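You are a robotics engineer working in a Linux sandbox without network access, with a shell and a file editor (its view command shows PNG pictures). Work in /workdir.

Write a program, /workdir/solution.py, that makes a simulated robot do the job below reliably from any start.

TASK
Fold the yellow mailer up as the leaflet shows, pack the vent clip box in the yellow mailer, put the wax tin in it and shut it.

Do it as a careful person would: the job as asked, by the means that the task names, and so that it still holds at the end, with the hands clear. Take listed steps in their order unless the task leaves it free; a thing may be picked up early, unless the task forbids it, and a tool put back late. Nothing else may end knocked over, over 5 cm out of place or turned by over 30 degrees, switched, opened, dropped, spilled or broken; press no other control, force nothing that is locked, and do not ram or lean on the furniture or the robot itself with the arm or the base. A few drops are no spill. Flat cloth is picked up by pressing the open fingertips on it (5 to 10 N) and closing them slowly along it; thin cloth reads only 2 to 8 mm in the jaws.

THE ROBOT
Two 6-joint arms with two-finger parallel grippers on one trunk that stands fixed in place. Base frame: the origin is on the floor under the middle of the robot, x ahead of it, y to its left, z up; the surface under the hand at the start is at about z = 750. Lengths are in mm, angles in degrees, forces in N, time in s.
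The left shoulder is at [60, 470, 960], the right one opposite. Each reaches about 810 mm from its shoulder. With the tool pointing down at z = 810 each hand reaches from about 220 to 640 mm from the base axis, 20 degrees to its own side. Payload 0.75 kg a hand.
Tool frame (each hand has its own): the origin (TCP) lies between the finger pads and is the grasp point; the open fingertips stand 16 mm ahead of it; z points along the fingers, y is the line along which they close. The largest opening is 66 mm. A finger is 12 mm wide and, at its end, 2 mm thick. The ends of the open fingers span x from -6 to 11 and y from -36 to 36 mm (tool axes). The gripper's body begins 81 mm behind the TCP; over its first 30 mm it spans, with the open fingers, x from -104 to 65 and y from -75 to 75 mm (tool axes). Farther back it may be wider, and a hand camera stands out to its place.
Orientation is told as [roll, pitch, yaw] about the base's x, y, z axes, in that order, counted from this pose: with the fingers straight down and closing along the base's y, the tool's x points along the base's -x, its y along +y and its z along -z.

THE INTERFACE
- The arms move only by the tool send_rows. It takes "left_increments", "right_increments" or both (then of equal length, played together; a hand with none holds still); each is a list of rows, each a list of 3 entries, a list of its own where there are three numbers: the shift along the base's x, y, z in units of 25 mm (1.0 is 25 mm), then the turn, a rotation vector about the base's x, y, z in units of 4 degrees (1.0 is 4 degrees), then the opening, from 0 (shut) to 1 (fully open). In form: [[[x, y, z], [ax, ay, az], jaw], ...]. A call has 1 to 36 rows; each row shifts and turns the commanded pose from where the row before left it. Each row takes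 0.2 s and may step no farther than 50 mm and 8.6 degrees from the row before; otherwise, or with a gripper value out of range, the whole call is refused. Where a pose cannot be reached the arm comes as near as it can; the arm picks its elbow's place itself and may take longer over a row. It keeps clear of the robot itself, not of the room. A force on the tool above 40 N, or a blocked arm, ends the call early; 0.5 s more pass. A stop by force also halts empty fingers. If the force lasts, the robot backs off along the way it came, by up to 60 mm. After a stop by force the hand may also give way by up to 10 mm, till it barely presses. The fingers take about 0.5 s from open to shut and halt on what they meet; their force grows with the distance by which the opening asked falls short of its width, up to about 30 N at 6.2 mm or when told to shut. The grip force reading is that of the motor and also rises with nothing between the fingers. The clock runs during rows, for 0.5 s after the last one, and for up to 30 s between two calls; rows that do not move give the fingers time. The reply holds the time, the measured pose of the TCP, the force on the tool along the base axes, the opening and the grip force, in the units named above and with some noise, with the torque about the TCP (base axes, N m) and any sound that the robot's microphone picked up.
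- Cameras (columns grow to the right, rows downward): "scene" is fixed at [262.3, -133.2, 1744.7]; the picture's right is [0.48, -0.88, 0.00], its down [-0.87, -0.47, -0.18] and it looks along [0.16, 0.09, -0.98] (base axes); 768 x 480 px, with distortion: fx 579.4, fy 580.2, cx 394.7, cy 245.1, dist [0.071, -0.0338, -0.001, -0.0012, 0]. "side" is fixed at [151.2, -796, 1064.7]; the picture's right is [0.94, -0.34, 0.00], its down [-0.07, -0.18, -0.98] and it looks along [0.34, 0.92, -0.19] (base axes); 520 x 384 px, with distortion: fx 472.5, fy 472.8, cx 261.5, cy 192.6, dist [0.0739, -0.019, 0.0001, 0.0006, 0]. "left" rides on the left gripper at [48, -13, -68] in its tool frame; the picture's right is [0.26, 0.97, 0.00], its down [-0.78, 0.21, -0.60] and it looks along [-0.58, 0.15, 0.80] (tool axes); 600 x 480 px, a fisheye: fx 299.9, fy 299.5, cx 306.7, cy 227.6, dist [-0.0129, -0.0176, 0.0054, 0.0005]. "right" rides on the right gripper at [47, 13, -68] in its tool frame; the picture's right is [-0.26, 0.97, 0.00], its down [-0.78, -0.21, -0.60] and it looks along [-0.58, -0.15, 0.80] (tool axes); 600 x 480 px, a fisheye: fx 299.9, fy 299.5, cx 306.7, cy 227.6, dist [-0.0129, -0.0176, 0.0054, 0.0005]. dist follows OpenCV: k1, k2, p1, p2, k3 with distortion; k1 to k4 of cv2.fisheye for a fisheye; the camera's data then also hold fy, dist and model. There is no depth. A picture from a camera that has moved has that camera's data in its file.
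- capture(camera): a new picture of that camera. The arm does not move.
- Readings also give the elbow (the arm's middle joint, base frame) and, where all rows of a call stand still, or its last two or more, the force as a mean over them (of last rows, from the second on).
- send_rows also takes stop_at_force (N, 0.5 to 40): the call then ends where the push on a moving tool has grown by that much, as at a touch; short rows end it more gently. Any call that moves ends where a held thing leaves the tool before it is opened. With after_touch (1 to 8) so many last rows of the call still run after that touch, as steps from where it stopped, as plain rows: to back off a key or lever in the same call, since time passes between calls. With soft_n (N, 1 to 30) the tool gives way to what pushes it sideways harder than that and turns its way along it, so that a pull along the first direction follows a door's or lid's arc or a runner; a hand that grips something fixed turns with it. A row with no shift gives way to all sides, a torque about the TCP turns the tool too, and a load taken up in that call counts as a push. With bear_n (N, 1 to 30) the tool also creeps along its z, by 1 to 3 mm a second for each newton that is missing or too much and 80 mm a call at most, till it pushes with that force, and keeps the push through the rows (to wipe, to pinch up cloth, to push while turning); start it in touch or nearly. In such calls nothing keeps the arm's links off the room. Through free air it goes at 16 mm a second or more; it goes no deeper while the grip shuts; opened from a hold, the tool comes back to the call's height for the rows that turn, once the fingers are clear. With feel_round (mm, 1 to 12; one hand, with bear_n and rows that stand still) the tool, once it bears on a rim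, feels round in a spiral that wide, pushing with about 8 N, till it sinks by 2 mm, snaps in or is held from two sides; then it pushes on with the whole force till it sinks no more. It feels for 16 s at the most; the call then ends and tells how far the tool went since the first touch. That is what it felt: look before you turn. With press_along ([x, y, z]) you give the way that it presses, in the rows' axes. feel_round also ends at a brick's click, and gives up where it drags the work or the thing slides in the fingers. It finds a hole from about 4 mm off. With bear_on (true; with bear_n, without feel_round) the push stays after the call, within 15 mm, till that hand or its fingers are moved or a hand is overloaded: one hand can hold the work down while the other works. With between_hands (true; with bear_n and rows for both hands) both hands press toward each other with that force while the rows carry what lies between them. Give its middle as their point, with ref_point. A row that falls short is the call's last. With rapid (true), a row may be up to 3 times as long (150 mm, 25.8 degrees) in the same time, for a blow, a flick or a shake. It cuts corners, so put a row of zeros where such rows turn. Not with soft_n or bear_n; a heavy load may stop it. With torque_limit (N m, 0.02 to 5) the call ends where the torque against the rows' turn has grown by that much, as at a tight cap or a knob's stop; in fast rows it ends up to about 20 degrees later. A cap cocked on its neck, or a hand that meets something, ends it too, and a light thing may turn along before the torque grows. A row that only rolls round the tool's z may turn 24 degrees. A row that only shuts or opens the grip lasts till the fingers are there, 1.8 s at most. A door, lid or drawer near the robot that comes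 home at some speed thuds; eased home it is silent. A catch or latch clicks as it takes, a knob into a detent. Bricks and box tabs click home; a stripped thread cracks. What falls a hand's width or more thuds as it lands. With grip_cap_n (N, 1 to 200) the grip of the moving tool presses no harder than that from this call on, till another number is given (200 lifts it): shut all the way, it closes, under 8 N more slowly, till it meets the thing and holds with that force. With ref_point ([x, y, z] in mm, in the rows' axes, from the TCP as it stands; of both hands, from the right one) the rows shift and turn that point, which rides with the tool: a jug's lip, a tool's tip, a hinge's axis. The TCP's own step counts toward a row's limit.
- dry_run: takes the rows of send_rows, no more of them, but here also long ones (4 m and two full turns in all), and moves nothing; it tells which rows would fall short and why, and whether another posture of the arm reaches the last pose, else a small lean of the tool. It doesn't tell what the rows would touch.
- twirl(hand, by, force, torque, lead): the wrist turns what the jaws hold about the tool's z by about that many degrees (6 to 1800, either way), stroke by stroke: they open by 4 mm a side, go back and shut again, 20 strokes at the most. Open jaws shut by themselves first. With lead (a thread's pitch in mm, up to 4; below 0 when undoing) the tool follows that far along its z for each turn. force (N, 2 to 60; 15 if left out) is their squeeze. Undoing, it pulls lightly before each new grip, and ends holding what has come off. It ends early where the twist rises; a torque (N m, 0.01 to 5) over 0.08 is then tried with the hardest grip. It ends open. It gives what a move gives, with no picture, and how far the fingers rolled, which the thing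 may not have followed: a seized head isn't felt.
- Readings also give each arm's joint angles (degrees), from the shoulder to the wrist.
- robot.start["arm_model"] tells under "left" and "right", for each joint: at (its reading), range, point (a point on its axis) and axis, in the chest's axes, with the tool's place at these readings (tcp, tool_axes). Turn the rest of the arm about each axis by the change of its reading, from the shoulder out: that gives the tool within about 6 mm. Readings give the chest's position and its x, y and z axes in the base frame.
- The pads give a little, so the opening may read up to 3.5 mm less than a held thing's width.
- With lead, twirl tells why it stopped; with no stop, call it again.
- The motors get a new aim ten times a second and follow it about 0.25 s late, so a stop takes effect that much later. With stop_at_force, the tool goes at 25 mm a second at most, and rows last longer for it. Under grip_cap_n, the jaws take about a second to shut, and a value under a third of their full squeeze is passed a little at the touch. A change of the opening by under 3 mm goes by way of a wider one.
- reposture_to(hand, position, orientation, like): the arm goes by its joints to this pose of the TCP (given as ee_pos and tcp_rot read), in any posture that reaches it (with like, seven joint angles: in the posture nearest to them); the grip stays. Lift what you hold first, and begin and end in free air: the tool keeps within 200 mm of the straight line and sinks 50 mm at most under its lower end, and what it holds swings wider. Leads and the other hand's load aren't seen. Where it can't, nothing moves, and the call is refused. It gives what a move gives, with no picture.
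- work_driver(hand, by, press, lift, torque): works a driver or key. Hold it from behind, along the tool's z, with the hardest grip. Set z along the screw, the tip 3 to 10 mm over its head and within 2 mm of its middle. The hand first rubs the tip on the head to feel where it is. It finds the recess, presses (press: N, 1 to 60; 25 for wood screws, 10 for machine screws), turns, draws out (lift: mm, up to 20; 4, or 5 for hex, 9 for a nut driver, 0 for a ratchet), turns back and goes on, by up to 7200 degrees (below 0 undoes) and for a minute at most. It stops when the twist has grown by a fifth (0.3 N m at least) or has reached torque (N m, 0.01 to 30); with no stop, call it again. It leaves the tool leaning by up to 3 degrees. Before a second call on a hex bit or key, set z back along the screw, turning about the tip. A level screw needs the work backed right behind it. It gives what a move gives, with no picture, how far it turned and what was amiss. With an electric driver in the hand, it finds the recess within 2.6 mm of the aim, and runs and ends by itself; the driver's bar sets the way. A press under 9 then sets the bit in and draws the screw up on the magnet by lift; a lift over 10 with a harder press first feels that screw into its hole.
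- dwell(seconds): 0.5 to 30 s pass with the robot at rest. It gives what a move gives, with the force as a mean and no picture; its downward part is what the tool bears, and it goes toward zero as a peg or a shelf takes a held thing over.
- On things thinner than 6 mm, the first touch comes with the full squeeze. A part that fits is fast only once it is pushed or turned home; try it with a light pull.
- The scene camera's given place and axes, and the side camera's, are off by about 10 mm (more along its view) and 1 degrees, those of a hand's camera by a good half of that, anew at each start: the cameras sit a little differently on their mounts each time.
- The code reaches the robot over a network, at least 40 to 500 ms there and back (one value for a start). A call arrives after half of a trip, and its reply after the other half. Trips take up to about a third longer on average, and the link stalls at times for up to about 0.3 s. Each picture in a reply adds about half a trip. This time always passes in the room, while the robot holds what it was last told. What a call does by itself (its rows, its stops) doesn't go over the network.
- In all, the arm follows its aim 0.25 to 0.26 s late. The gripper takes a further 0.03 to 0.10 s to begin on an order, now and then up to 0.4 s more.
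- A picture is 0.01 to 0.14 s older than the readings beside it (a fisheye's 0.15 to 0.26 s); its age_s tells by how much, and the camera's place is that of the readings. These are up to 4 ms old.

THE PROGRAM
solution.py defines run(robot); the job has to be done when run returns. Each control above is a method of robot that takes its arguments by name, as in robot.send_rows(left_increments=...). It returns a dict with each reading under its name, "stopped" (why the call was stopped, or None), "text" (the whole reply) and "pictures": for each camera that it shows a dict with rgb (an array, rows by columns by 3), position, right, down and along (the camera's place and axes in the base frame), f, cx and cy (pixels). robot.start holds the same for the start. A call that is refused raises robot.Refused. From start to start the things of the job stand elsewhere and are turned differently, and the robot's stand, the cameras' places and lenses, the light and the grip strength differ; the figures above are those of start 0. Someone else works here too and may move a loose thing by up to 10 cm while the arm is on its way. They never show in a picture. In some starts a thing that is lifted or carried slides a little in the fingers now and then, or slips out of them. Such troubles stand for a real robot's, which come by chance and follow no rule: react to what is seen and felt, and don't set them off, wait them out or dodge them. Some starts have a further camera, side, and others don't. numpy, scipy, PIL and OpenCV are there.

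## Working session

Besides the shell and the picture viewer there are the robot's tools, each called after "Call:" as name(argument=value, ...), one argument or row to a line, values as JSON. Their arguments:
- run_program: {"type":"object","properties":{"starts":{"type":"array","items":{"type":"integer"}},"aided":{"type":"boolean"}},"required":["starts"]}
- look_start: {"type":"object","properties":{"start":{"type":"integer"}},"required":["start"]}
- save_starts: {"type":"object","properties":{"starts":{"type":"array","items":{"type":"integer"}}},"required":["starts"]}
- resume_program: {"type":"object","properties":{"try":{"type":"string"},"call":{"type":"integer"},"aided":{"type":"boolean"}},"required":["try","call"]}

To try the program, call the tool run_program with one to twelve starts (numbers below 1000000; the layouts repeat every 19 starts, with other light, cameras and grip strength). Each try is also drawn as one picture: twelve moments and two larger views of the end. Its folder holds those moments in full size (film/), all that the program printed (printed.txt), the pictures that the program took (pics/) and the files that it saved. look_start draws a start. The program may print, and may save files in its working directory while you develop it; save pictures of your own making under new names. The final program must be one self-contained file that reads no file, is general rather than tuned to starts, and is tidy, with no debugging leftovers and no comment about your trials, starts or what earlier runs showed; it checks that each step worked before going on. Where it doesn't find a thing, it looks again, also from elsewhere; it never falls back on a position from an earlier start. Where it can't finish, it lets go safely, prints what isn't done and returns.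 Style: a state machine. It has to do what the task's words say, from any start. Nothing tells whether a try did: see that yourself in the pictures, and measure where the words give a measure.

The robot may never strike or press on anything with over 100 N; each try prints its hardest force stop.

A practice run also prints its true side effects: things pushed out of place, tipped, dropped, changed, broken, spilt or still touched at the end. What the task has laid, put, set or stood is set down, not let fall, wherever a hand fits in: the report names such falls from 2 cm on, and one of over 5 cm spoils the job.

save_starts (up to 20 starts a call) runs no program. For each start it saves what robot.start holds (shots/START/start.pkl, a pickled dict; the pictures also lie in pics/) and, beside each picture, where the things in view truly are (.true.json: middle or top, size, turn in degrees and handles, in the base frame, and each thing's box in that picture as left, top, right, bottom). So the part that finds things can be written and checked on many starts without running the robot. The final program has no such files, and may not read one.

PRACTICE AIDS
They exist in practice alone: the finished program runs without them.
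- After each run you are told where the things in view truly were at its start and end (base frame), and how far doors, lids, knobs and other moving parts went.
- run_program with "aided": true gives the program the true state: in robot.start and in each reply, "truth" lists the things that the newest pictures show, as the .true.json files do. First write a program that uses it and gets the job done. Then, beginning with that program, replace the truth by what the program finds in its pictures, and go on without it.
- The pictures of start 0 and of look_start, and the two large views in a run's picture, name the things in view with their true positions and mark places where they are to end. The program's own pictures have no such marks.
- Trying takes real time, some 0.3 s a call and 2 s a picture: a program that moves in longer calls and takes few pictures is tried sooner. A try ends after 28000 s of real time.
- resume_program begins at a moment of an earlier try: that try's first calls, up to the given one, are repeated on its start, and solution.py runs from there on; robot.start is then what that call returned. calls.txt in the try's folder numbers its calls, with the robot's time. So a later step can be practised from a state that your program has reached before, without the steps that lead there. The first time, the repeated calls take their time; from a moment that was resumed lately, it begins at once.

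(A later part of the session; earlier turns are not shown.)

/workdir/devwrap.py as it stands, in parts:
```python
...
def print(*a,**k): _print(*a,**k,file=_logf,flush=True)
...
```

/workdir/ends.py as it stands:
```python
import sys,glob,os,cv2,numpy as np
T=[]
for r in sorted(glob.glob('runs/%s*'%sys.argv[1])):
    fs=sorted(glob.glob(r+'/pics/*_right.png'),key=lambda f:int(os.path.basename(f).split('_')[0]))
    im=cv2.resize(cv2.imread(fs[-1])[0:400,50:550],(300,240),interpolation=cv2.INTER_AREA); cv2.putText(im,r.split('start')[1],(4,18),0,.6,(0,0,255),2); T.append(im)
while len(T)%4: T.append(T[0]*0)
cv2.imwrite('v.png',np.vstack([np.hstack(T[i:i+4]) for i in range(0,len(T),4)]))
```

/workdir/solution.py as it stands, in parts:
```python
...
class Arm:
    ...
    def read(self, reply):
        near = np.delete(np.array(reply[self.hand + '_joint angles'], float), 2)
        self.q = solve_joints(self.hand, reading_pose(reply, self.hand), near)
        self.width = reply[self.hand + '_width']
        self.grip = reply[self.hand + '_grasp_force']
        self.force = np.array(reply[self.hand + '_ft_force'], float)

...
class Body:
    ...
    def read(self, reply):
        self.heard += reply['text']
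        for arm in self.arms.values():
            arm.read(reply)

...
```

Call:
run_program(
  starts=[243,244,245,246,247,248,249],
  aided=false,
)

```text
start 243: the program ran to its end; ended at 1122 s after 403 calls; force stops 0; side effects: none; picture: runs/074_start243/film.png
truly, at the start (base frame, mm): yellow mailer middle [367.0, 131.0, 751.0], turned -81.0 degrees; vent clip box middle [499.0, 334.0, 758.0], turned -18.0 degrees; yellow mailer inside top [371.0, 132.0, 753.0], turned -81.0 degrees; wax tin middle [495.0, -61.0, 758.0], turned 146.0 degrees; pink cloth middle [461.0, -438.0, 764.0]; green cloth middle [308.0, -416.0, 769.0]; yellow mailer left back ear middle [424.0, 251.0, 751.0], turned to 0.0 degrees (shut 90.0, open 0.0); yellow mailer left wall top middle [344.0, 285.0, 751.0], turned to -0.0 degrees (shut 90.0, open 0.0); yellow mailer left inner wall middle [339.0, 317.0, 751.0], turned to -0.0 degrees (shut 90.0, open 0.0); yellow mailer left outer wall middle [349.0, 253.0, 751.0], turned to -0.0 degrees (shut 90.0, open 0.0); yellow mailer left lid wing middle [500.0, 255.0, 751.0], turned to 0.0 degrees (shut 90.0, open 0.0); yellow mailer left front ear middle [277.0, 229.0, 751.0], turned to -0.0 degrees (shut 90.0, open 0.0); yellow mailer back wall middle [443.0, 142.0, 751.0], turned to -0.0 degrees (shut 90.0, open 0.0); pivot cap middle [315.0, 465.0, 756.0], turned -90.0 degrees; yellow mailer lid middle [516.0, 153.0, 751.0], turned to -0.0 degrees (shut 90.0, open 0.0); orange cloth middle [497.0, 491.0, 757.0]
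truly, at the end (base frame, mm): yellow mailer middle [362.0, 30.0, 751.0], turned -90.0 degrees; vent clip box middle [368.0, 72.0, 761.0], turned -2.0 degrees; yellow mailer inside top [366.0, 30.0, 753.0], turned -90.0 degrees; wax tin middle [367.0, 6.0, 761.0], turned 133.0 degrees; green cloth middle [308.0, -416.0, 769.0]; pivot cap middle [315.0, 465.0, 756.0], turned -90.0 degrees; yellow mailer left wall top middle [362.0, 120.0, 811.0], turned to 80.9 degrees (shut 90.0, open 0.0); pink cloth middle [461.0, -438.0, 764.0]; yellow mailer left front ear middle [336.0, 120.0, 780.0], turned to 89.4 degrees (shut 90.0, open 0.0); yellow mailer left outer wall middle [362.0, 123.0, 781.0], turned to 89.6 degrees (shut 90.0, open 0.0); yellow mailer left inner wall middle [362.0, 116.0, 783.0], turned to 98.3 degrees (shut 90.0, open 0.0); yellow mailer left lid wing middle [368.0, 109.0, 787.0], turned to 95.6 degrees (shut 90.0, open 0.0); spoiler middle [315.0, 550.0, 758.0], turned -90.0 degrees; yellow mailer left back ear middle [390.0, 120.0, 780.0], turned to 89.4 degrees (shut 90.0, open 0.0); yellow mailer right wall top middle [361.0, -61.0, 811.0], turned to 79.0 degrees (shut 90.0, open 0.0); pivot cap middle [380.0, 565.0, 756.0], turned -90.0 degrees
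truly, parts that move: yellow mailer left back ear turns from 90 (shut) to 0 (open) degrees: 0 at the start, -5.8 to 142.4 on the way, 89.4 at the end; yellow mailer left wall top turns from 90 (shut) to 0 (open) degrees: -0 at the start, -1.4 to 88.2 on the way, 80.9 at the end; yellow mailer left inner wall turns from 90 (shut) to 0 (open) degrees: -0 at the start, -0 to 109 on the way, 98.3 at the end; yellow mailer left outer wall turns from 90 (shut) to 0 (open) degrees: -0 at the start, -0.2 to 90.5 on the way, 89.6 at the end; yellow mailer left lid wing turns from 90 (shut) to 0 (open) degrees: 0 at the start, 0 to 161.8 on the way, 95.6 at the end; yellow mailer left front ear turns from 90 (shut) to 0 (open) degrees: -0 at the start, -13.6 to 146.2 on the way, 89.4 at the end; yellow mailer back wall turns from 90 (shut) to 0 (open) degrees: -0 at the start, -0 to 138.6 on the way, 91.3 at the end; yellow mailer lid turns from 90 (shut) to 0 (open) degrees: -0 at the start, -0.3 to 95.5 on the way, 95.3 at the end
The mailer is folded, packed and shut.

start 244: the program ran to its end; ended at 908 s after 340 calls; force stops 0; side effects: none; picture: runs/074_start244/film.png
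truly, at the start (base frame, mm): yellow mailer middle [350.0, -22.0, 751.0], turned -76.0 degrees; vent clip box middle [556.0, 219.0, 758.0], turned 84.0 degrees; yellow mailer inside top [354.0, -21.0, 753.0], turned -76.0 degrees; wax tin middle [466.0, -286.0, 758.0], turned 36.0 degrees; yellow mailer left wall top middle [314.0, 130.0, 751.0], turned to -0.0 degrees (shut 90.0, open 0.0); yellow mailer left outer wall middle [321.0, 98.0, 751.0], turned to -0.0 degrees (shut 90.0, open 0.0); yellow mailer left inner wall middle [306.0, 161.0, 751.0], turned to -0.0 degrees (shut 90.0, open 0.0); yellow mailer left back ear middle [397.0, 103.0, 751.0], turned to 0.0 degrees (shut 90.0, open 0.0); yellow mailer right inner wall middle [394.0, -204.0, 751.0], turned to -0.0 degrees (shut 90.0, open 0.0); yellow mailer right wall top middle [386.0, -173.0, 751.0], turned to -0.0 degrees (shut 90.0, open 0.0); yellow mailer left front ear middle [252.0, 68.0, 751.0], turned to -0.0 degrees (shut 90.0, open 0.0); yellow mailer right outer wall middle [379.0, -141.0, 751.0], turned to -0.0 degrees (shut 90.0, open 0.0); yellow mailer right front ear middle [303.0, -146.0, 751.0], turned to -0.0 degrees (shut 90.0, open 0.0); yellow mailer left lid wing middle [472.0, 114.0, 751.0], turned to 0.0 degrees (shut 90.0, open 0.0); yellow mailer right back ear middle [448.0, -111.0, 751.0], turned to 0.0 degrees (shut 90.0, open 0.0); yellow mailer back wall middle [424.0, -4.0, 751.0], turned to -0.0 degrees (shut 90.0, open 0.0)
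truly, at the end (base frame, mm): yellow mailer middle [365.0, -9.0, 751.0], turned -91.0 degrees; vent clip box middle [371.0, 30.0, 761.0], turned 179.0 degrees; yellow mailer inside top [369.0, -9.0, 753.0], turned -91.0 degrees; wax tin middle [368.0, -36.0, 761.0], turned 25.0 degrees; pivot cap middle [315.0, 365.0, 756.0], turned -90.0 degrees; spoiler middle [315.0, 450.0, 758.0], turned -90.0 degrees; pivot cap middle [380.0, 465.0, 756.0], turned -90.0 degrees; green cloth middle [308.0, -516.0, 769.0]; yellow mailer right wall top middle [364.0, -99.0, 811.0], turned to 82.9 degrees (shut 90.0, open 0.0); orange cloth middle [497.0, 390.0, 757.0]; yellow mailer left wall top middle [366.0, 81.0, 811.0], turned to 88.6 degrees (shut 90.0, open 0.0); yellow mailer right front ear middle [338.0, -99.0, 780.0], turned to 89.4 degrees (shut 90.0, open 0.0); yellow mailer right outer wall middle [364.0, -103.0, 781.0], turned to 89.6 degrees (shut 90.0, open 0.0); yellow mailer right inner wall middle [364.0, -95.0, 783.0], turned to 96.4 degrees (shut 90.0, open 0.0); yellow mailer right lid wing middle [368.0, -89.0, 787.0], turned to 95.9 degrees (shut 90.0, open 0.0); yellow mailer right back ear middle [391.0, -99.0, 780.0], turned to 89.4 degrees (shut 90.0, open 0.0)
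truly, parts that move: yellow mailer left wall top turns from 90 (shut) to 0 (open) degrees: -0 at the start, -1.2 to 98.1 on the way, 88.6 at the end; yellow mailer left outer wall turns from 90 (shut) to 0 (open) degrees: -0 at the start, -0.1 to 90.6 on the way, 89.5 at the end; yellow mailer left inner wall turns from 90 (shut) to 0 (open) degrees: -0 at the start, -0 to 104.9 on the way, 90.7 at the end; yellow mailer left back ear turns from 90 (shut) to 0 (open) degrees: 0 at the start, -5.5 to 143.7 on the way, 89.4 at the end; yellow mailer right inner wall turns from 90 (shut) to 0 (open) degrees: -0 at the start, -0 to 109.6 on the way, 96.4 at the end; yellow mailer right wall top turns from 90 (shut) to 0 (open) degrees: -0 at the start, -0.8 to 84.9 on the way, 82.9 at the end; yellow mailer left front ear turns from 90 (shut) to 0 (open) degrees: -0 at the start, -15.8 to 150.7 on the way, 89.4 at the end; yellow mailer right outer wall turns from 90 (shut) to 0 (open) degrees: -0 at the start, -0 to 90.6 on the way, 89.6 at the end
The mailer is folded, packed and shut.

start 245: the program ran to its end; ended at 897 s after 352 calls; force stops 0; side effects: none; picture: runs/074_start245/film.png
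truly, at the start (base frame, mm): yellow mailer middle [368.0, -58.0, 751.0], turned -99.0 degrees; vent clip box middle [560.0, 216.0, 758.0], turned 115.0 degrees; yellow mailer inside top [372.0, -58.0, 753.0], turned -99.0 degrees; wax tin middle [577.0, -282.0, 758.0], turned -51.0 degrees; yellow mailer left front ear middle [313.0, 63.0, 751.0], turned to -0.0 degrees (shut 90.0, open 0.0); yellow mailer left wall top middle [394.0, 96.0, 751.0], turned to -0.0 degrees (shut 90.0, open 0.0); yellow mailer left inner wall middle [399.0, 128.0, 751.0], turned to -0.0 degrees (shut 90.0, open 0.0); yellow mailer left outer wall middle [388.0, 64.0, 751.0], turned to -0.0 degrees (shut 90.0, open 0.0); yellow mailer left back ear middle [460.0, 39.0, 751.0], turned to 0.0 degrees (shut 90.0, open 0.0); yellow mailer front wall middle [293.0, -45.0, 751.0], turned to 0.0 degrees (shut 90.0, open 0.0); yellow mailer back wall middle [443.0, -70.0, 751.0], turned to -0.0 degrees (shut 90.0, open 0.0); green cloth middle [308.0, -516.0, 769.0]; yellow mailer left lid wing middle [533.0, 20.0, 751.0], turned to 0.0 degrees (shut 90.0, open 0.0); pivot cap middle [315.0, 365.0, 756.0], turned -90.0 degrees; pink cloth middle [461.0, -538.0, 764.0]; yellow mailer lid middle [517.0, -82.0, 751.0], turned to -0.0 degrees (shut 90.0, open 0.0)
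truly, at the end (base frame, mm): yellow mailer middle [362.0, -13.0, 751.0], turned -91.0 degrees; vent clip box middle [361.0, 25.0, 761.0], turned 178.0 degrees; yellow mailer inside top [366.0, -13.0, 753.0], turned -91.0 degrees; wax tin middle [364.0, -37.0, 761.0], turned -66.0 degrees; pivot cap middle [315.0, 365.0, 756.0], turned -90.0 degrees; spoiler middle [315.0, 450.0, 758.0], turned -90.0 degrees; pivot cap middle [380.0, 465.0, 756.0], turned -90.0 degrees; green cloth middle [308.0, -516.0, 769.0]; yellow mailer right wall top middle [359.0, -103.0, 811.0], turned to 78.7 degrees (shut 90.0, open 0.0); orange cloth middle [497.0, 390.0, 757.0]; yellow mailer right front ear middle [333.0, -103.0, 780.0], turned to 89.4 degrees (shut 90.0, open 0.0); yellow mailer left wall top middle [364.0, 77.0, 811.0], turned to 82.5 degrees (shut 90.0, open 0.0); yellow mailer right outer wall middle [359.0, -107.0, 781.0], turned to 89.6 degrees (shut 90.0, open 0.0); yellow mailer right inner wall middle [360.0, -100.0, 783.0], turned to 100.5 degrees (shut 90.0, open 0.0); yellow mailer right lid wing middle [362.0, -93.0, 787.0], turned to 95.6 degrees (shut 90.0, open 0.0); yellow mailer right back ear middle [386.0, -104.0, 779.0], turned to 89.4 degrees (shut 90.0, open 0.0)
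truly, parts that move: yellow mailer left front ear turns from 90 (shut) to 0 (open) degrees: -0 at the start, -14.8 to 150.5 on the way, 89.4 at the end; yellow mailer left wall top turns from 90 (shut) to 0 (open) degrees: -0 at the start, -1.4 to 98.1 on the way, 82.5 at the end; yellow mailer left inner wall turns from 90 (shut) to 0 (open) degrees: -0 at the start, -0 to 108.3 on the way, 96.8 at the end; yellow mailer left outer wall turns from 90 (shut) to 0 (open) degrees: -0 at the start, -0.3 to 90.6 on the way, 89.6 at the end; yellow mailer left back ear turns from 90 (shut) to 0 (open) degrees: 0 at the start, -5.2 to 145.4 on the way, 89.4 at the end; yellow mailer front wall turns from 90 (shut) to 0 (open) degrees: 0 at the start, 0 to 143.6 on the way, 89.3 at the end; yellow mailer back wall turns from 90 (shut) to 0 (open) degrees: -0 at the start, -0 to 138.2 on the way, 83.4 at the end; yellow mailer left lid wing turns from 90 (shut) to 0 (open) degrees: 0 at the start, 0 to 165 on the way, 94.5 at the end
The mailer is folded, packed and shut.

start 246: the program ran to its end; ended at 975 s after 386 calls; force stops 0; side effects: none; picture: runs/074_start246/film.png
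truly, at the start (base frame, mm): yellow mailer middle [348.0, -52.0, 751.0], turned -100.0 degrees; vent clip box middle [485.0, 141.0, 758.0], turned -14.0 degrees; yellow mailer inside top [352.0, -53.0, 753.0], turned -100.0 degrees; wax tin middle [407.0, -275.0, 758.0], turned 179.0 degrees; yellow mailer left wall top middle [374.0, 101.0, 751.0], turned to -0.0 degrees (shut 90.0, open 0.0); yellow mailer left front ear middle [293.0, 68.0, 751.0], turned to -0.0 degrees (shut 90.0, open 0.0); yellow mailer left outer wall middle [369.0, 69.0, 751.0], turned to -0.0 degrees (shut 90.0, open 0.0); yellow mailer left inner wall middle [380.0, 133.0, 751.0], turned to -0.0 degrees (shut 90.0, open 0.0); yellow mailer right lid wing middle [479.0, -179.0, 751.0], turned to 0.0 degrees (shut 90.0, open 0.0); yellow mailer right back ear middle [404.0, -173.0, 751.0], turned to 0.0 degrees (shut 90.0, open 0.0); yellow mailer left back ear middle [440.0, 44.0, 751.0], turned to 0.0 degrees (shut 90.0, open 0.0); yellow mailer right inner wall middle [317.0, -238.0, 751.0], turned to -0.0 degrees (shut 90.0, open 0.0); yellow mailer right wall top middle [323.0, -206.0, 751.0], turned to -0.0 degrees (shut 90.0, open 0.0); yellow mailer front wall middle [274.0, -40.0, 751.0], turned to 0.0 degrees (shut 90.0, open 0.0); yellow mailer right outer wall middle [328.0, -174.0, 751.0], turned to -0.0 degrees (shut 90.0, open 0.0); yellow mailer back wall middle [424.0, -65.0, 751.0], turned to -0.0 degrees (shut 90.0, open 0.0)
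truly, at the end (base frame, mm): yellow mailer middle [366.0, -7.0, 751.0], turned -90.0 degrees; vent clip box middle [368.0, 30.0, 761.0], turned -2.0 degrees; yellow mailer inside top [370.0, -7.0, 753.0], turned -90.0 degrees; wax tin middle [367.0, -36.0, 761.0], turned 169.0 degrees; pivot cap middle [315.0, 315.0, 756.0], turned -90.0 degrees; spoiler middle [315.0, 400.0, 758.0], turned -90.0 degrees; pivot cap middle [380.0, 415.0, 756.0], turned -90.0 degrees; yellow mailer right wall top middle [365.0, -97.0, 811.0], turned to 78.1 degrees (shut 90.0, open 0.0); green cloth middle [308.0, -566.0, 769.0]; orange cloth middle [497.0, 340.0, 757.0]; yellow mailer right front ear middle [339.0, -97.0, 780.0], turned to 89.4 degrees (shut 90.0, open 0.0); yellow mailer left wall top middle [366.0, 83.0, 811.0], turned to 79.0 degrees (shut 90.0, open 0.0); yellow mailer right outer wall middle [365.0, -101.0, 781.0], turned to 89.6 degrees (shut 90.0, open 0.0); yellow mailer right inner wall middle [365.0, -93.0, 783.0], turned to 101.1 degrees (shut 90.0, open 0.0); yellow mailer right lid wing middle [368.0, -88.0, 787.0], turned to 91.6 degrees (shut 90.0, open 0.0); yellow mailer right back ear middle [391.0, -97.0, 779.0], turned to 89.4 degrees (shut 90.0, open 0.0)
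truly, parts that move: yellow mailer left wall top turns from 90 (shut) to 0 (open) degrees: -0 at the start, -1.3 to 93.4 on the way, 79 at the end; yellow mailer left front ear turns from 90 (shut) to 0 (open) degrees: -0 at the start, -13.1 to 153.5 on the way, 89.4 at the end; yellow mailer left outer wall turns from 90 (shut) to 0 (open) degrees: -0 at the start, -0.2 to 90.5 on the way, 89.6 at the end; yellow mailer left inner wall turns from 90 (shut) to 0 (open) degrees: -0 at the start, -0 to 109 on the way, 100.2 at the end; yellow mailer right lid wing turns from 90 (shut) to 0 (open) degrees: 0 at the start, 0 to 160.9 on the way, 91.6 at the end; yellow mailer right back ear turns from 90 (shut) to 0 (open) degrees: 0 at the start, -6.2 to 145.5 on the way, 89.4 at the end; yellow mailer left back ear turns from 90 (shut) to 0 (open) degrees: 0 at the start, -6.2 to 144.6 on the way, 90 at the end; yellow mailer right inner wall turns from 90 (shut) to 0 (open) degrees: -0 at the start, -0 to 107.3 on the way, 101.1 at the end
The mailer is folded, packed and shut.

start 247: the program ran to its end; ended at 936 s after 355 calls; force stops 0; side effects: none; picture: runs/074_start247/film.png
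truly, at the start (base frame, mm): yellow mailer middle [361.0, 2.0, 751.0], turned -79.0 degrees; vent clip box middle [459.0, 228.0, 758.0], turned -75.0 degrees; yellow mailer inside top [365.0, 2.0, 753.0], turned -79.0 degrees; wax tin middle [540.0, -219.0, 758.0], turned 13.0 degrees; yellow mailer left outer wall middle [338.0, 122.0, 751.0], turned to -0.0 degrees (shut 90.0, open 0.0); yellow mailer left wall top middle [332.0, 155.0, 751.0], turned to -0.0 degrees (shut 90.0, open 0.0); yellow mailer left front ear middle [267.0, 96.0, 751.0], turned to -0.0 degrees (shut 90.0, open 0.0); yellow mailer left inner wall middle [326.0, 186.0, 751.0], turned to -0.0 degrees (shut 90.0, open 0.0); yellow mailer left back ear middle [413.0, 124.0, 751.0], turned to 0.0 degrees (shut 90.0, open 0.0); green cloth middle [308.0, -516.0, 769.0]; yellow mailer front wall middle [287.0, -13.0, 751.0], turned to 0.0 degrees (shut 90.0, open 0.0); yellow mailer back wall middle [436.0, 16.0, 751.0], turned to -0.0 degrees (shut 90.0, open 0.0); yellow mailer left lid wing middle [489.0, 131.0, 751.0], turned to 0.0 degrees (shut 90.0, open 0.0); pink cloth middle [461.0, -538.0, 764.0]; yellow mailer lid middle [509.0, 30.0, 751.0], turned to -0.0 degrees (shut 90.0, open 0.0); yellow mailer right front ear middle [308.0, -120.0, 751.0], turned to -0.0 degrees (shut 90.0, open 0.0)
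truly, at the end (base frame, mm): yellow mailer middle [346.0, -11.0, 751.0], turned -89.0 degrees; vent clip box middle [349.0, 26.0, 761.0], turned -1.0 degrees; yellow mailer inside top [350.0, -11.0, 753.0], turned -89.0 degrees; wax tin middle [353.0, -37.0, 761.0], turned 3.0 degrees; pivot cap middle [315.0, 365.0, 756.0], turned -90.0 degrees; spoiler middle [315.0, 450.0, 758.0], turned -90.0 degrees; pivot cap middle [380.0, 465.0, 756.0], turned -90.0 degrees; green cloth middle [308.0, -516.0, 769.0]; yellow mailer right wall top middle [347.0, -101.0, 811.0], turned to 78.5 degrees (shut 90.0, open 0.0); yellow mailer left wall top middle [345.0, 79.0, 811.0], turned to 81.1 degrees (shut 90.0, open 0.0); yellow mailer right front ear middle [320.0, -101.0, 780.0], turned to 89.4 degrees (shut 90.0, open 0.0); yellow mailer right outer wall middle [347.0, -104.0, 781.0], turned to 89.6 degrees (shut 90.0, open 0.0); orange cloth middle [497.0, 390.0, 757.0]; yellow mailer right inner wall middle [347.0, -97.0, 783.0], turned to 100.6 degrees (shut 90.0, open 0.0); yellow mailer right lid wing middle [351.0, -91.0, 787.0], turned to 95.5 degrees (shut 90.0, open 0.0); yellow mailer right back ear middle [374.0, -101.0, 780.0], turned to 89.4 degrees (shut 90.0, open 0.0)
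truly, parts that move: yellow mailer left outer wall turns from 90 (shut) to 0 (open) degrees: -0 at the start, -0.1 to 90.6 on the way, 89.6 at the end; yellow mailer left wall top turns from 90 (shut) to 0 (open) degrees: -0 at the start, -1.4 to 96.8 on the way, 81.1 at the end; yellow mailer left front ear turns from 90 (shut) to 0 (open) degrees: -0 at the start, -16.1 to 145 on the way, 89.4 at the end; yellow mailer left inner wall turns from 90 (shut) to 0 (open) degrees: -0 at the start, -0 to 101.6 on the way, 98.1 at the end; yellow mailer left back ear turns from 90 (shut) to 0 (open) degrees: 0 at the start, -4.8 to 146 on the way, 89.4 at the end; yellow mailer front wall turns from 90 (shut) to 0 (open) degrees: 0 at the start, 0 to 143.9 on the way, 89.2 at the end; yellow mailer back wall turns from 90 (shut) to 0 (open) degrees: -0 at the start, -0 to 138 on the way, 82.8 at the end; yellow mailer left lid wing turns from 90 (shut) to 0 (open) degrees: 0 at the start, 0 to 161 on the way, 94.5 at the end
The mailer is folded, packed and shut.

start 248: the program ran to its end; ended at 1050 s after 426 calls; force stops 0; side effects: none; picture: runs/074_start248/film.png
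truly, at the start (base frame, mm): yellow mailer middle [353.0, 0.0, 751.0], turned -69.0 degrees; vent clip box middle [478.0, 285.0, 758.0], turned -34.0 degrees; yellow mailer inside top [357.0, 1.0, 753.0], turned -69.0 degrees; wax tin middle [531.0, -134.0, 758.0], turned -68.0 degrees; yellow mailer right front ear middle [322.0, -130.0, 751.0], turned to -0.0 degrees (shut 90.0, open 0.0); yellow mailer right outer wall middle [396.0, -115.0, 751.0], turned to -0.0 degrees (shut 90.0, open 0.0); yellow mailer right wall top middle [408.0, -146.0, 751.0], turned to -0.0 degrees (shut 90.0, open 0.0); yellow mailer right inner wall middle [419.0, -176.0, 751.0], turned to -0.0 degrees (shut 90.0, open 0.0); yellow mailer front wall middle [282.0, -27.0, 751.0], turned to 0.0 degrees (shut 90.0, open 0.0); yellow mailer right back ear middle [461.0, -77.0, 751.0], turned to 0.0 degrees (shut 90.0, open 0.0); yellow mailer back wall middle [424.0, 26.0, 751.0], turned to -0.0 degrees (shut 90.0, open 0.0); yellow mailer left inner wall middle [287.0, 175.0, 751.0], turned to -0.0 degrees (shut 90.0, open 0.0); yellow mailer left wall top middle [298.0, 146.0, 751.0], turned to -0.0 degrees (shut 90.0, open 0.0); yellow mailer right lid wing middle [530.0, -44.0, 751.0], turned to 0.0 degrees (shut 90.0, open 0.0); yellow mailer left outer wall middle [310.0, 115.0, 751.0], turned to -0.0 degrees (shut 90.0, open 0.0); yellow mailer left front ear middle [245.0, 76.0, 751.0], turned to -0.0 degrees (shut 90.0, open 0.0)
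truly, at the end (base frame, mm): yellow mailer middle [347.0, -14.0, 751.0], turned -89.0 degrees; vent clip box middle [350.0, 21.0, 761.0], turned 0.0 degrees; yellow mailer inside top [351.0, -14.0, 753.0], turned -89.0 degrees; wax tin middle [352.0, -41.0, 761.0], turned -78.0 degrees; pivot cap middle [315.0, 415.0, 756.0], turned -90.0 degrees; green cloth middle [308.0, -466.0, 769.0]; spoiler middle [315.0, 500.0, 758.0], turned -90.0 degrees; yellow mailer right wall top middle [349.0, -104.0, 811.0], turned to 80.3 degrees (shut 90.0, open 0.0); yellow mailer right front ear middle [322.0, -105.0, 780.0], turned to 89.4 degrees (shut 90.0, open 0.0); yellow mailer left wall top middle [344.0, 76.0, 811.0], turned to 79.8 degrees (shut 90.0, open 0.0); yellow mailer right outer wall middle [349.0, -108.0, 781.0], turned to 89.6 degrees (shut 90.0, open 0.0); yellow mailer right inner wall middle [349.0, -101.0, 783.0], turned to 98.9 degrees (shut 90.0, open 0.0); pink cloth middle [461.0, -488.0, 764.0]; yellow mailer right lid wing middle [353.0, -94.0, 787.0], turned to 95.9 degrees (shut 90.0, open 0.0); yellow mailer right back ear middle [376.0, -104.0, 780.0], turned to 89.4 degrees (shut 90.0, open 0.0); orange cloth middle [497.0, 440.0, 757.0]
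truly, parts that move: yellow mailer right front ear turns from 90 (shut) to 0 (open) degrees: -0 at the start, -16.7 to 149.1 on the way, 89.4 at the end; yellow mailer right outer wall turns from 90 (shut) to 0 (open) degrees: -0 at the start, -0 to 90.6 on the way, 89.6 at the end; yellow mailer right wall top turns from 90 (shut) to 0 (open) degrees: -0 at the start, -1 to 84.4 on the way, 80.3 at the end; yellow mailer right inner wall turns from 90 (shut) to 0 (open) degrees: -0 at the start, -0 to 108.8 on the way, 98.9 at the end; yellow mailer front wall turns from 90 (shut) to 0 (open) degrees: 0 at the start, 0 to 144.1 on the way, 89.2 at the end; yellow mailer right back ear turns from 90 (shut) to 0 (open) degrees: 0 at the start, -6.5 to 145.7 on the way, 89.4 at the end; yellow mailer back wall turns from 90 (shut) to 0 (open) degrees: -0 at the start, -0 to 139 on the way, 83.2 at the end; yellow mailer left inner wall turns from 90 (shut) to 0 (open) degrees: -0 at the start, -0 to 103.9 on the way, 99.4 at the end
The mailer is folded, packed and shut.

start 249: the program ran to its end; ended at 880 s after 329 calls; force stops 0; side effects: none; picture: runs/074_start249/film.png
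truly, at the start (base frame, mm): yellow mailer middle [349.0, 65.0, 751.0], turned -106.0 degrees; vent clip box middle [538.0, 235.0, 758.0], turned 8.0 degrees; yellow mailer inside top [353.0, 64.0, 753.0], turned -106.0 degrees; wax tin middle [555.0, -213.0, 758.0], turned -40.0 degrees; yellow mailer left outer wall middle [382.0, 183.0, 751.0], turned to -0.0 degrees (shut 90.0, open 0.0); yellow mailer left wall top middle [391.0, 215.0, 751.0], turned to -0.0 degrees (shut 90.0, open 0.0); yellow mailer left inner wall middle [400.0, 245.0, 751.0], turned to -0.0 degrees (shut 90.0, open 0.0); yellow mailer left front ear middle [307.0, 191.0, 751.0], turned to -0.0 degrees (shut 90.0, open 0.0); yellow mailer left back ear middle [450.0, 150.0, 751.0], turned to 0.0 degrees (shut 90.0, open 0.0); yellow mailer front wall middle [276.0, 85.0, 751.0], turned to 0.0 degrees (shut 90.0, open 0.0); yellow mailer back wall middle [422.0, 44.0, 751.0], turned to -0.0 degrees (shut 90.0, open 0.0); yellow mailer left lid wing middle [521.0, 123.0, 751.0], turned to 0.0 degrees (shut 90.0, open 0.0); yellow mailer lid middle [494.0, 24.0, 751.0], turned to -0.0 degrees (shut 90.0, open 0.0); yellow mailer right front ear middle [247.0, -21.0, 751.0], turned to -0.0 degrees (shut 90.0, open 0.0); yellow mailer right outer wall middle [316.0, -54.0, 751.0], turned to -0.0 degrees (shut 90.0, open 0.0); yellow mailer right back ear middle [391.0, -61.0, 751.0], turned to 0.0 degrees (shut 90.0, open 0.0)
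truly, at the end (base frame, mm): yellow mailer middle [364.0, 28.0, 751.0], turned -90.0 degrees; vent clip box middle [365.0, 66.0, 761.0], turned 2.0 degrees; yellow mailer inside top [368.0, 28.0, 753.0], turned -90.0 degrees; wax tin middle [370.0, 0.0, 761.0], turned -50.0 degrees; green cloth middle [308.0, -416.0, 769.0]; pivot cap middle [315.0, 465.0, 756.0], turned -90.0 degrees; yellow mailer left wall top middle [364.0, 118.0, 811.0], turned to 80.3 degrees (shut 90.0, open 0.0); yellow mailer left front ear middle [337.0, 119.0, 780.0], turned to 89.4 degrees (shut 90.0, open 0.0); pink cloth middle [461.0, -438.0, 764.0]; yellow mailer left outer wall middle [364.0, 122.0, 781.0], turned to 89.6 degrees (shut 90.0, open 0.0); yellow mailer left inner wall middle [364.0, 115.0, 783.0], turned to 98.9 degrees (shut 90.0, open 0.0); yellow mailer left lid wing middle [369.0, 109.0, 787.0], turned to 94.5 degrees (shut 90.0, open 0.0); spoiler middle [315.0, 550.0, 758.0], turned -90.0 degrees; yellow mailer left back ear middle [391.0, 118.0, 780.0], turned to 89.4 degrees (shut 90.0, open 0.0); yellow mailer right wall top middle [363.0, -62.0, 811.0], turned to 78.8 degrees (shut 90.0, open 0.0); pivot cap middle [380.0, 565.0, 756.0], turned -90.0 degrees
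truly, parts that move: yellow mailer left outer wall turns from 90 (shut) to 0 (open) degrees: -0 at the start, -0.1 to 90.4 on the way, 89.6 at the end; yellow mailer left wall top turns from 90 (shut) to 0 (open) degrees: -0 at the start, -1.4 to 92 on the way, 80.3 at the end; yellow mailer left inner wall turns from 90 (shut) to 0 (open) degrees: -0 at the start, -0 to 103.2 on the way, 98.9 at the end; yellow mailer left front ear turns from 90 (shut) to 0 (open) degrees: -0 at the start, -16.9 to 150.1 on the way, 89.4 at the end; yellow mailer left back ear turns from 90 (shut) to 0 (open) degrees: 0 at the start, -5.3 to 142.6 on the way, 89.4 at the end; yellow mailer front wall turns from 90 (shut) to 0 (open) degrees: 0 at the start, 0 to 144.2 on the way, 89.2 at the end; yellow mailer back wall turns from 90 (shut) to 0 (open) degrees: -0 at the start, -0 to 138.2 on the way, 91.3 at the end; yellow mailer left lid wing turns from 90 (shut) to 0 (open) degrees: 0 at the start, 0 to 172 on the way, 94.5 at the end
The mailer is folded, packed and shut.
```

```bash
cd /workdir && python3 ends.py 074; cmp solution.py final_073.py && cmp solution.py runs/074_start249/solution.py && echo same; grep -n "open(\|truth\|pickle\|self.note\|self.see(\|\.score\b" solution.py; grep -n "^import\|^from" solution.py; awk 'length>120' solution.py | wc -l; grep -n "#" solution.py | grep -iv "# ------" | cut -c1-150
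```

```text
same
7:import copy
8:import math
9:import re
10:from collections import Counter
12:import cv2
13:import numpy as np
14:from scipy.optimize import least_squares
15:from scipy.spatial import ConvexHull
16:from scipy.spatial.transform import Rotation as Rot
0
22:TIP = 16.0      # how far the fingertips stand ahead of the TCP
301:# Half of the blank's outline (u away from the robot, v to the left), from the middle of its floor.
433:FINGER_X = 3.5      # the middle of a fingertip along the tool's x
577:        self.sway = 2.0 if self.lens.fisheye else 0.1       # by how many pixels the whole picture may be off
827:SAG = np.array([0, 0.148, 0.125, 0.5, 0.45, 0.3])          # degrees per N m of weight
828:PLAY = np.array([0.15, 0.19, 0.15, 0.14, 0.17, 0.08])      # degrees a joint trails by friction
830:STIFFNESS = np.array([1.5, 4.6, 4.0, 0.5, 1.5, 0.5])       # N m per degree
1143:# Stages of rolling a side: the outer wall's angle, that of the two creases above it, how far along the inner
1144:# wall the finger lies, the hand's lean outward and toward the robot, and the gap.
1259:        self.slack = {}         # creases that may have sprung since the last look, and by about how much
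1260:        self.guesses = []       # ways in which the last step may have left them
1261:        self.locked = ()        # walls that the sides hold upright
1262:        self.holding = {}       # for each hand that holds the mailer: how it holds it
1263:        self.carried = None     # the thing in a hand, that hand's arm, and the pose in which it took the thing
1388:CREASE_TIME = 7.0       # a crease that is held bent for this long springs back less
1389:DOUBLED = (90, 82, 98)  # the three creases of a finished side
1635:            if 80 < walls.min() and walls.max() < 88.5:       # past upright, a wall would stand in the side's way
1843:GRIP_HEIGHT = 7.0       # of the fingertips over the foot of a thing
2027:# The room on the table that the hands need round the mailer while they fold it.
2074:        for hand in reversed(list(self.holding)):       # the hand that took hold first holds on till last
2300:        if 20 < self.lid_angle() < 60:      # only beyond this can the tuck be behind the front wall
```

View /workdir/v.png

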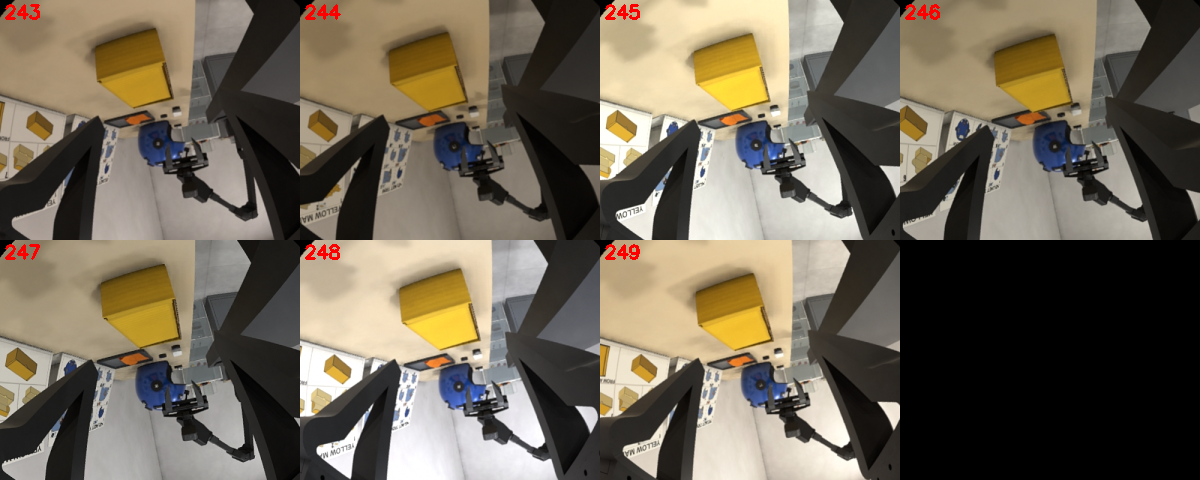

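```bash
cd /workdir && ls -la solution.py && (find . -name 'final_073.py' | head -1 | xargs -I{} cmp {} solution.py && echo same) ; python3 -c "import ast;ast.parse(open('/workdir/solution.py').read());print('parses')"; grep -nE "open\(|pickle|truth|imwrite|imread" solution.py | head
```

```text
-rw-r--r-- 1 agent agent 111751 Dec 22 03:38 solution.py
same
parses
```

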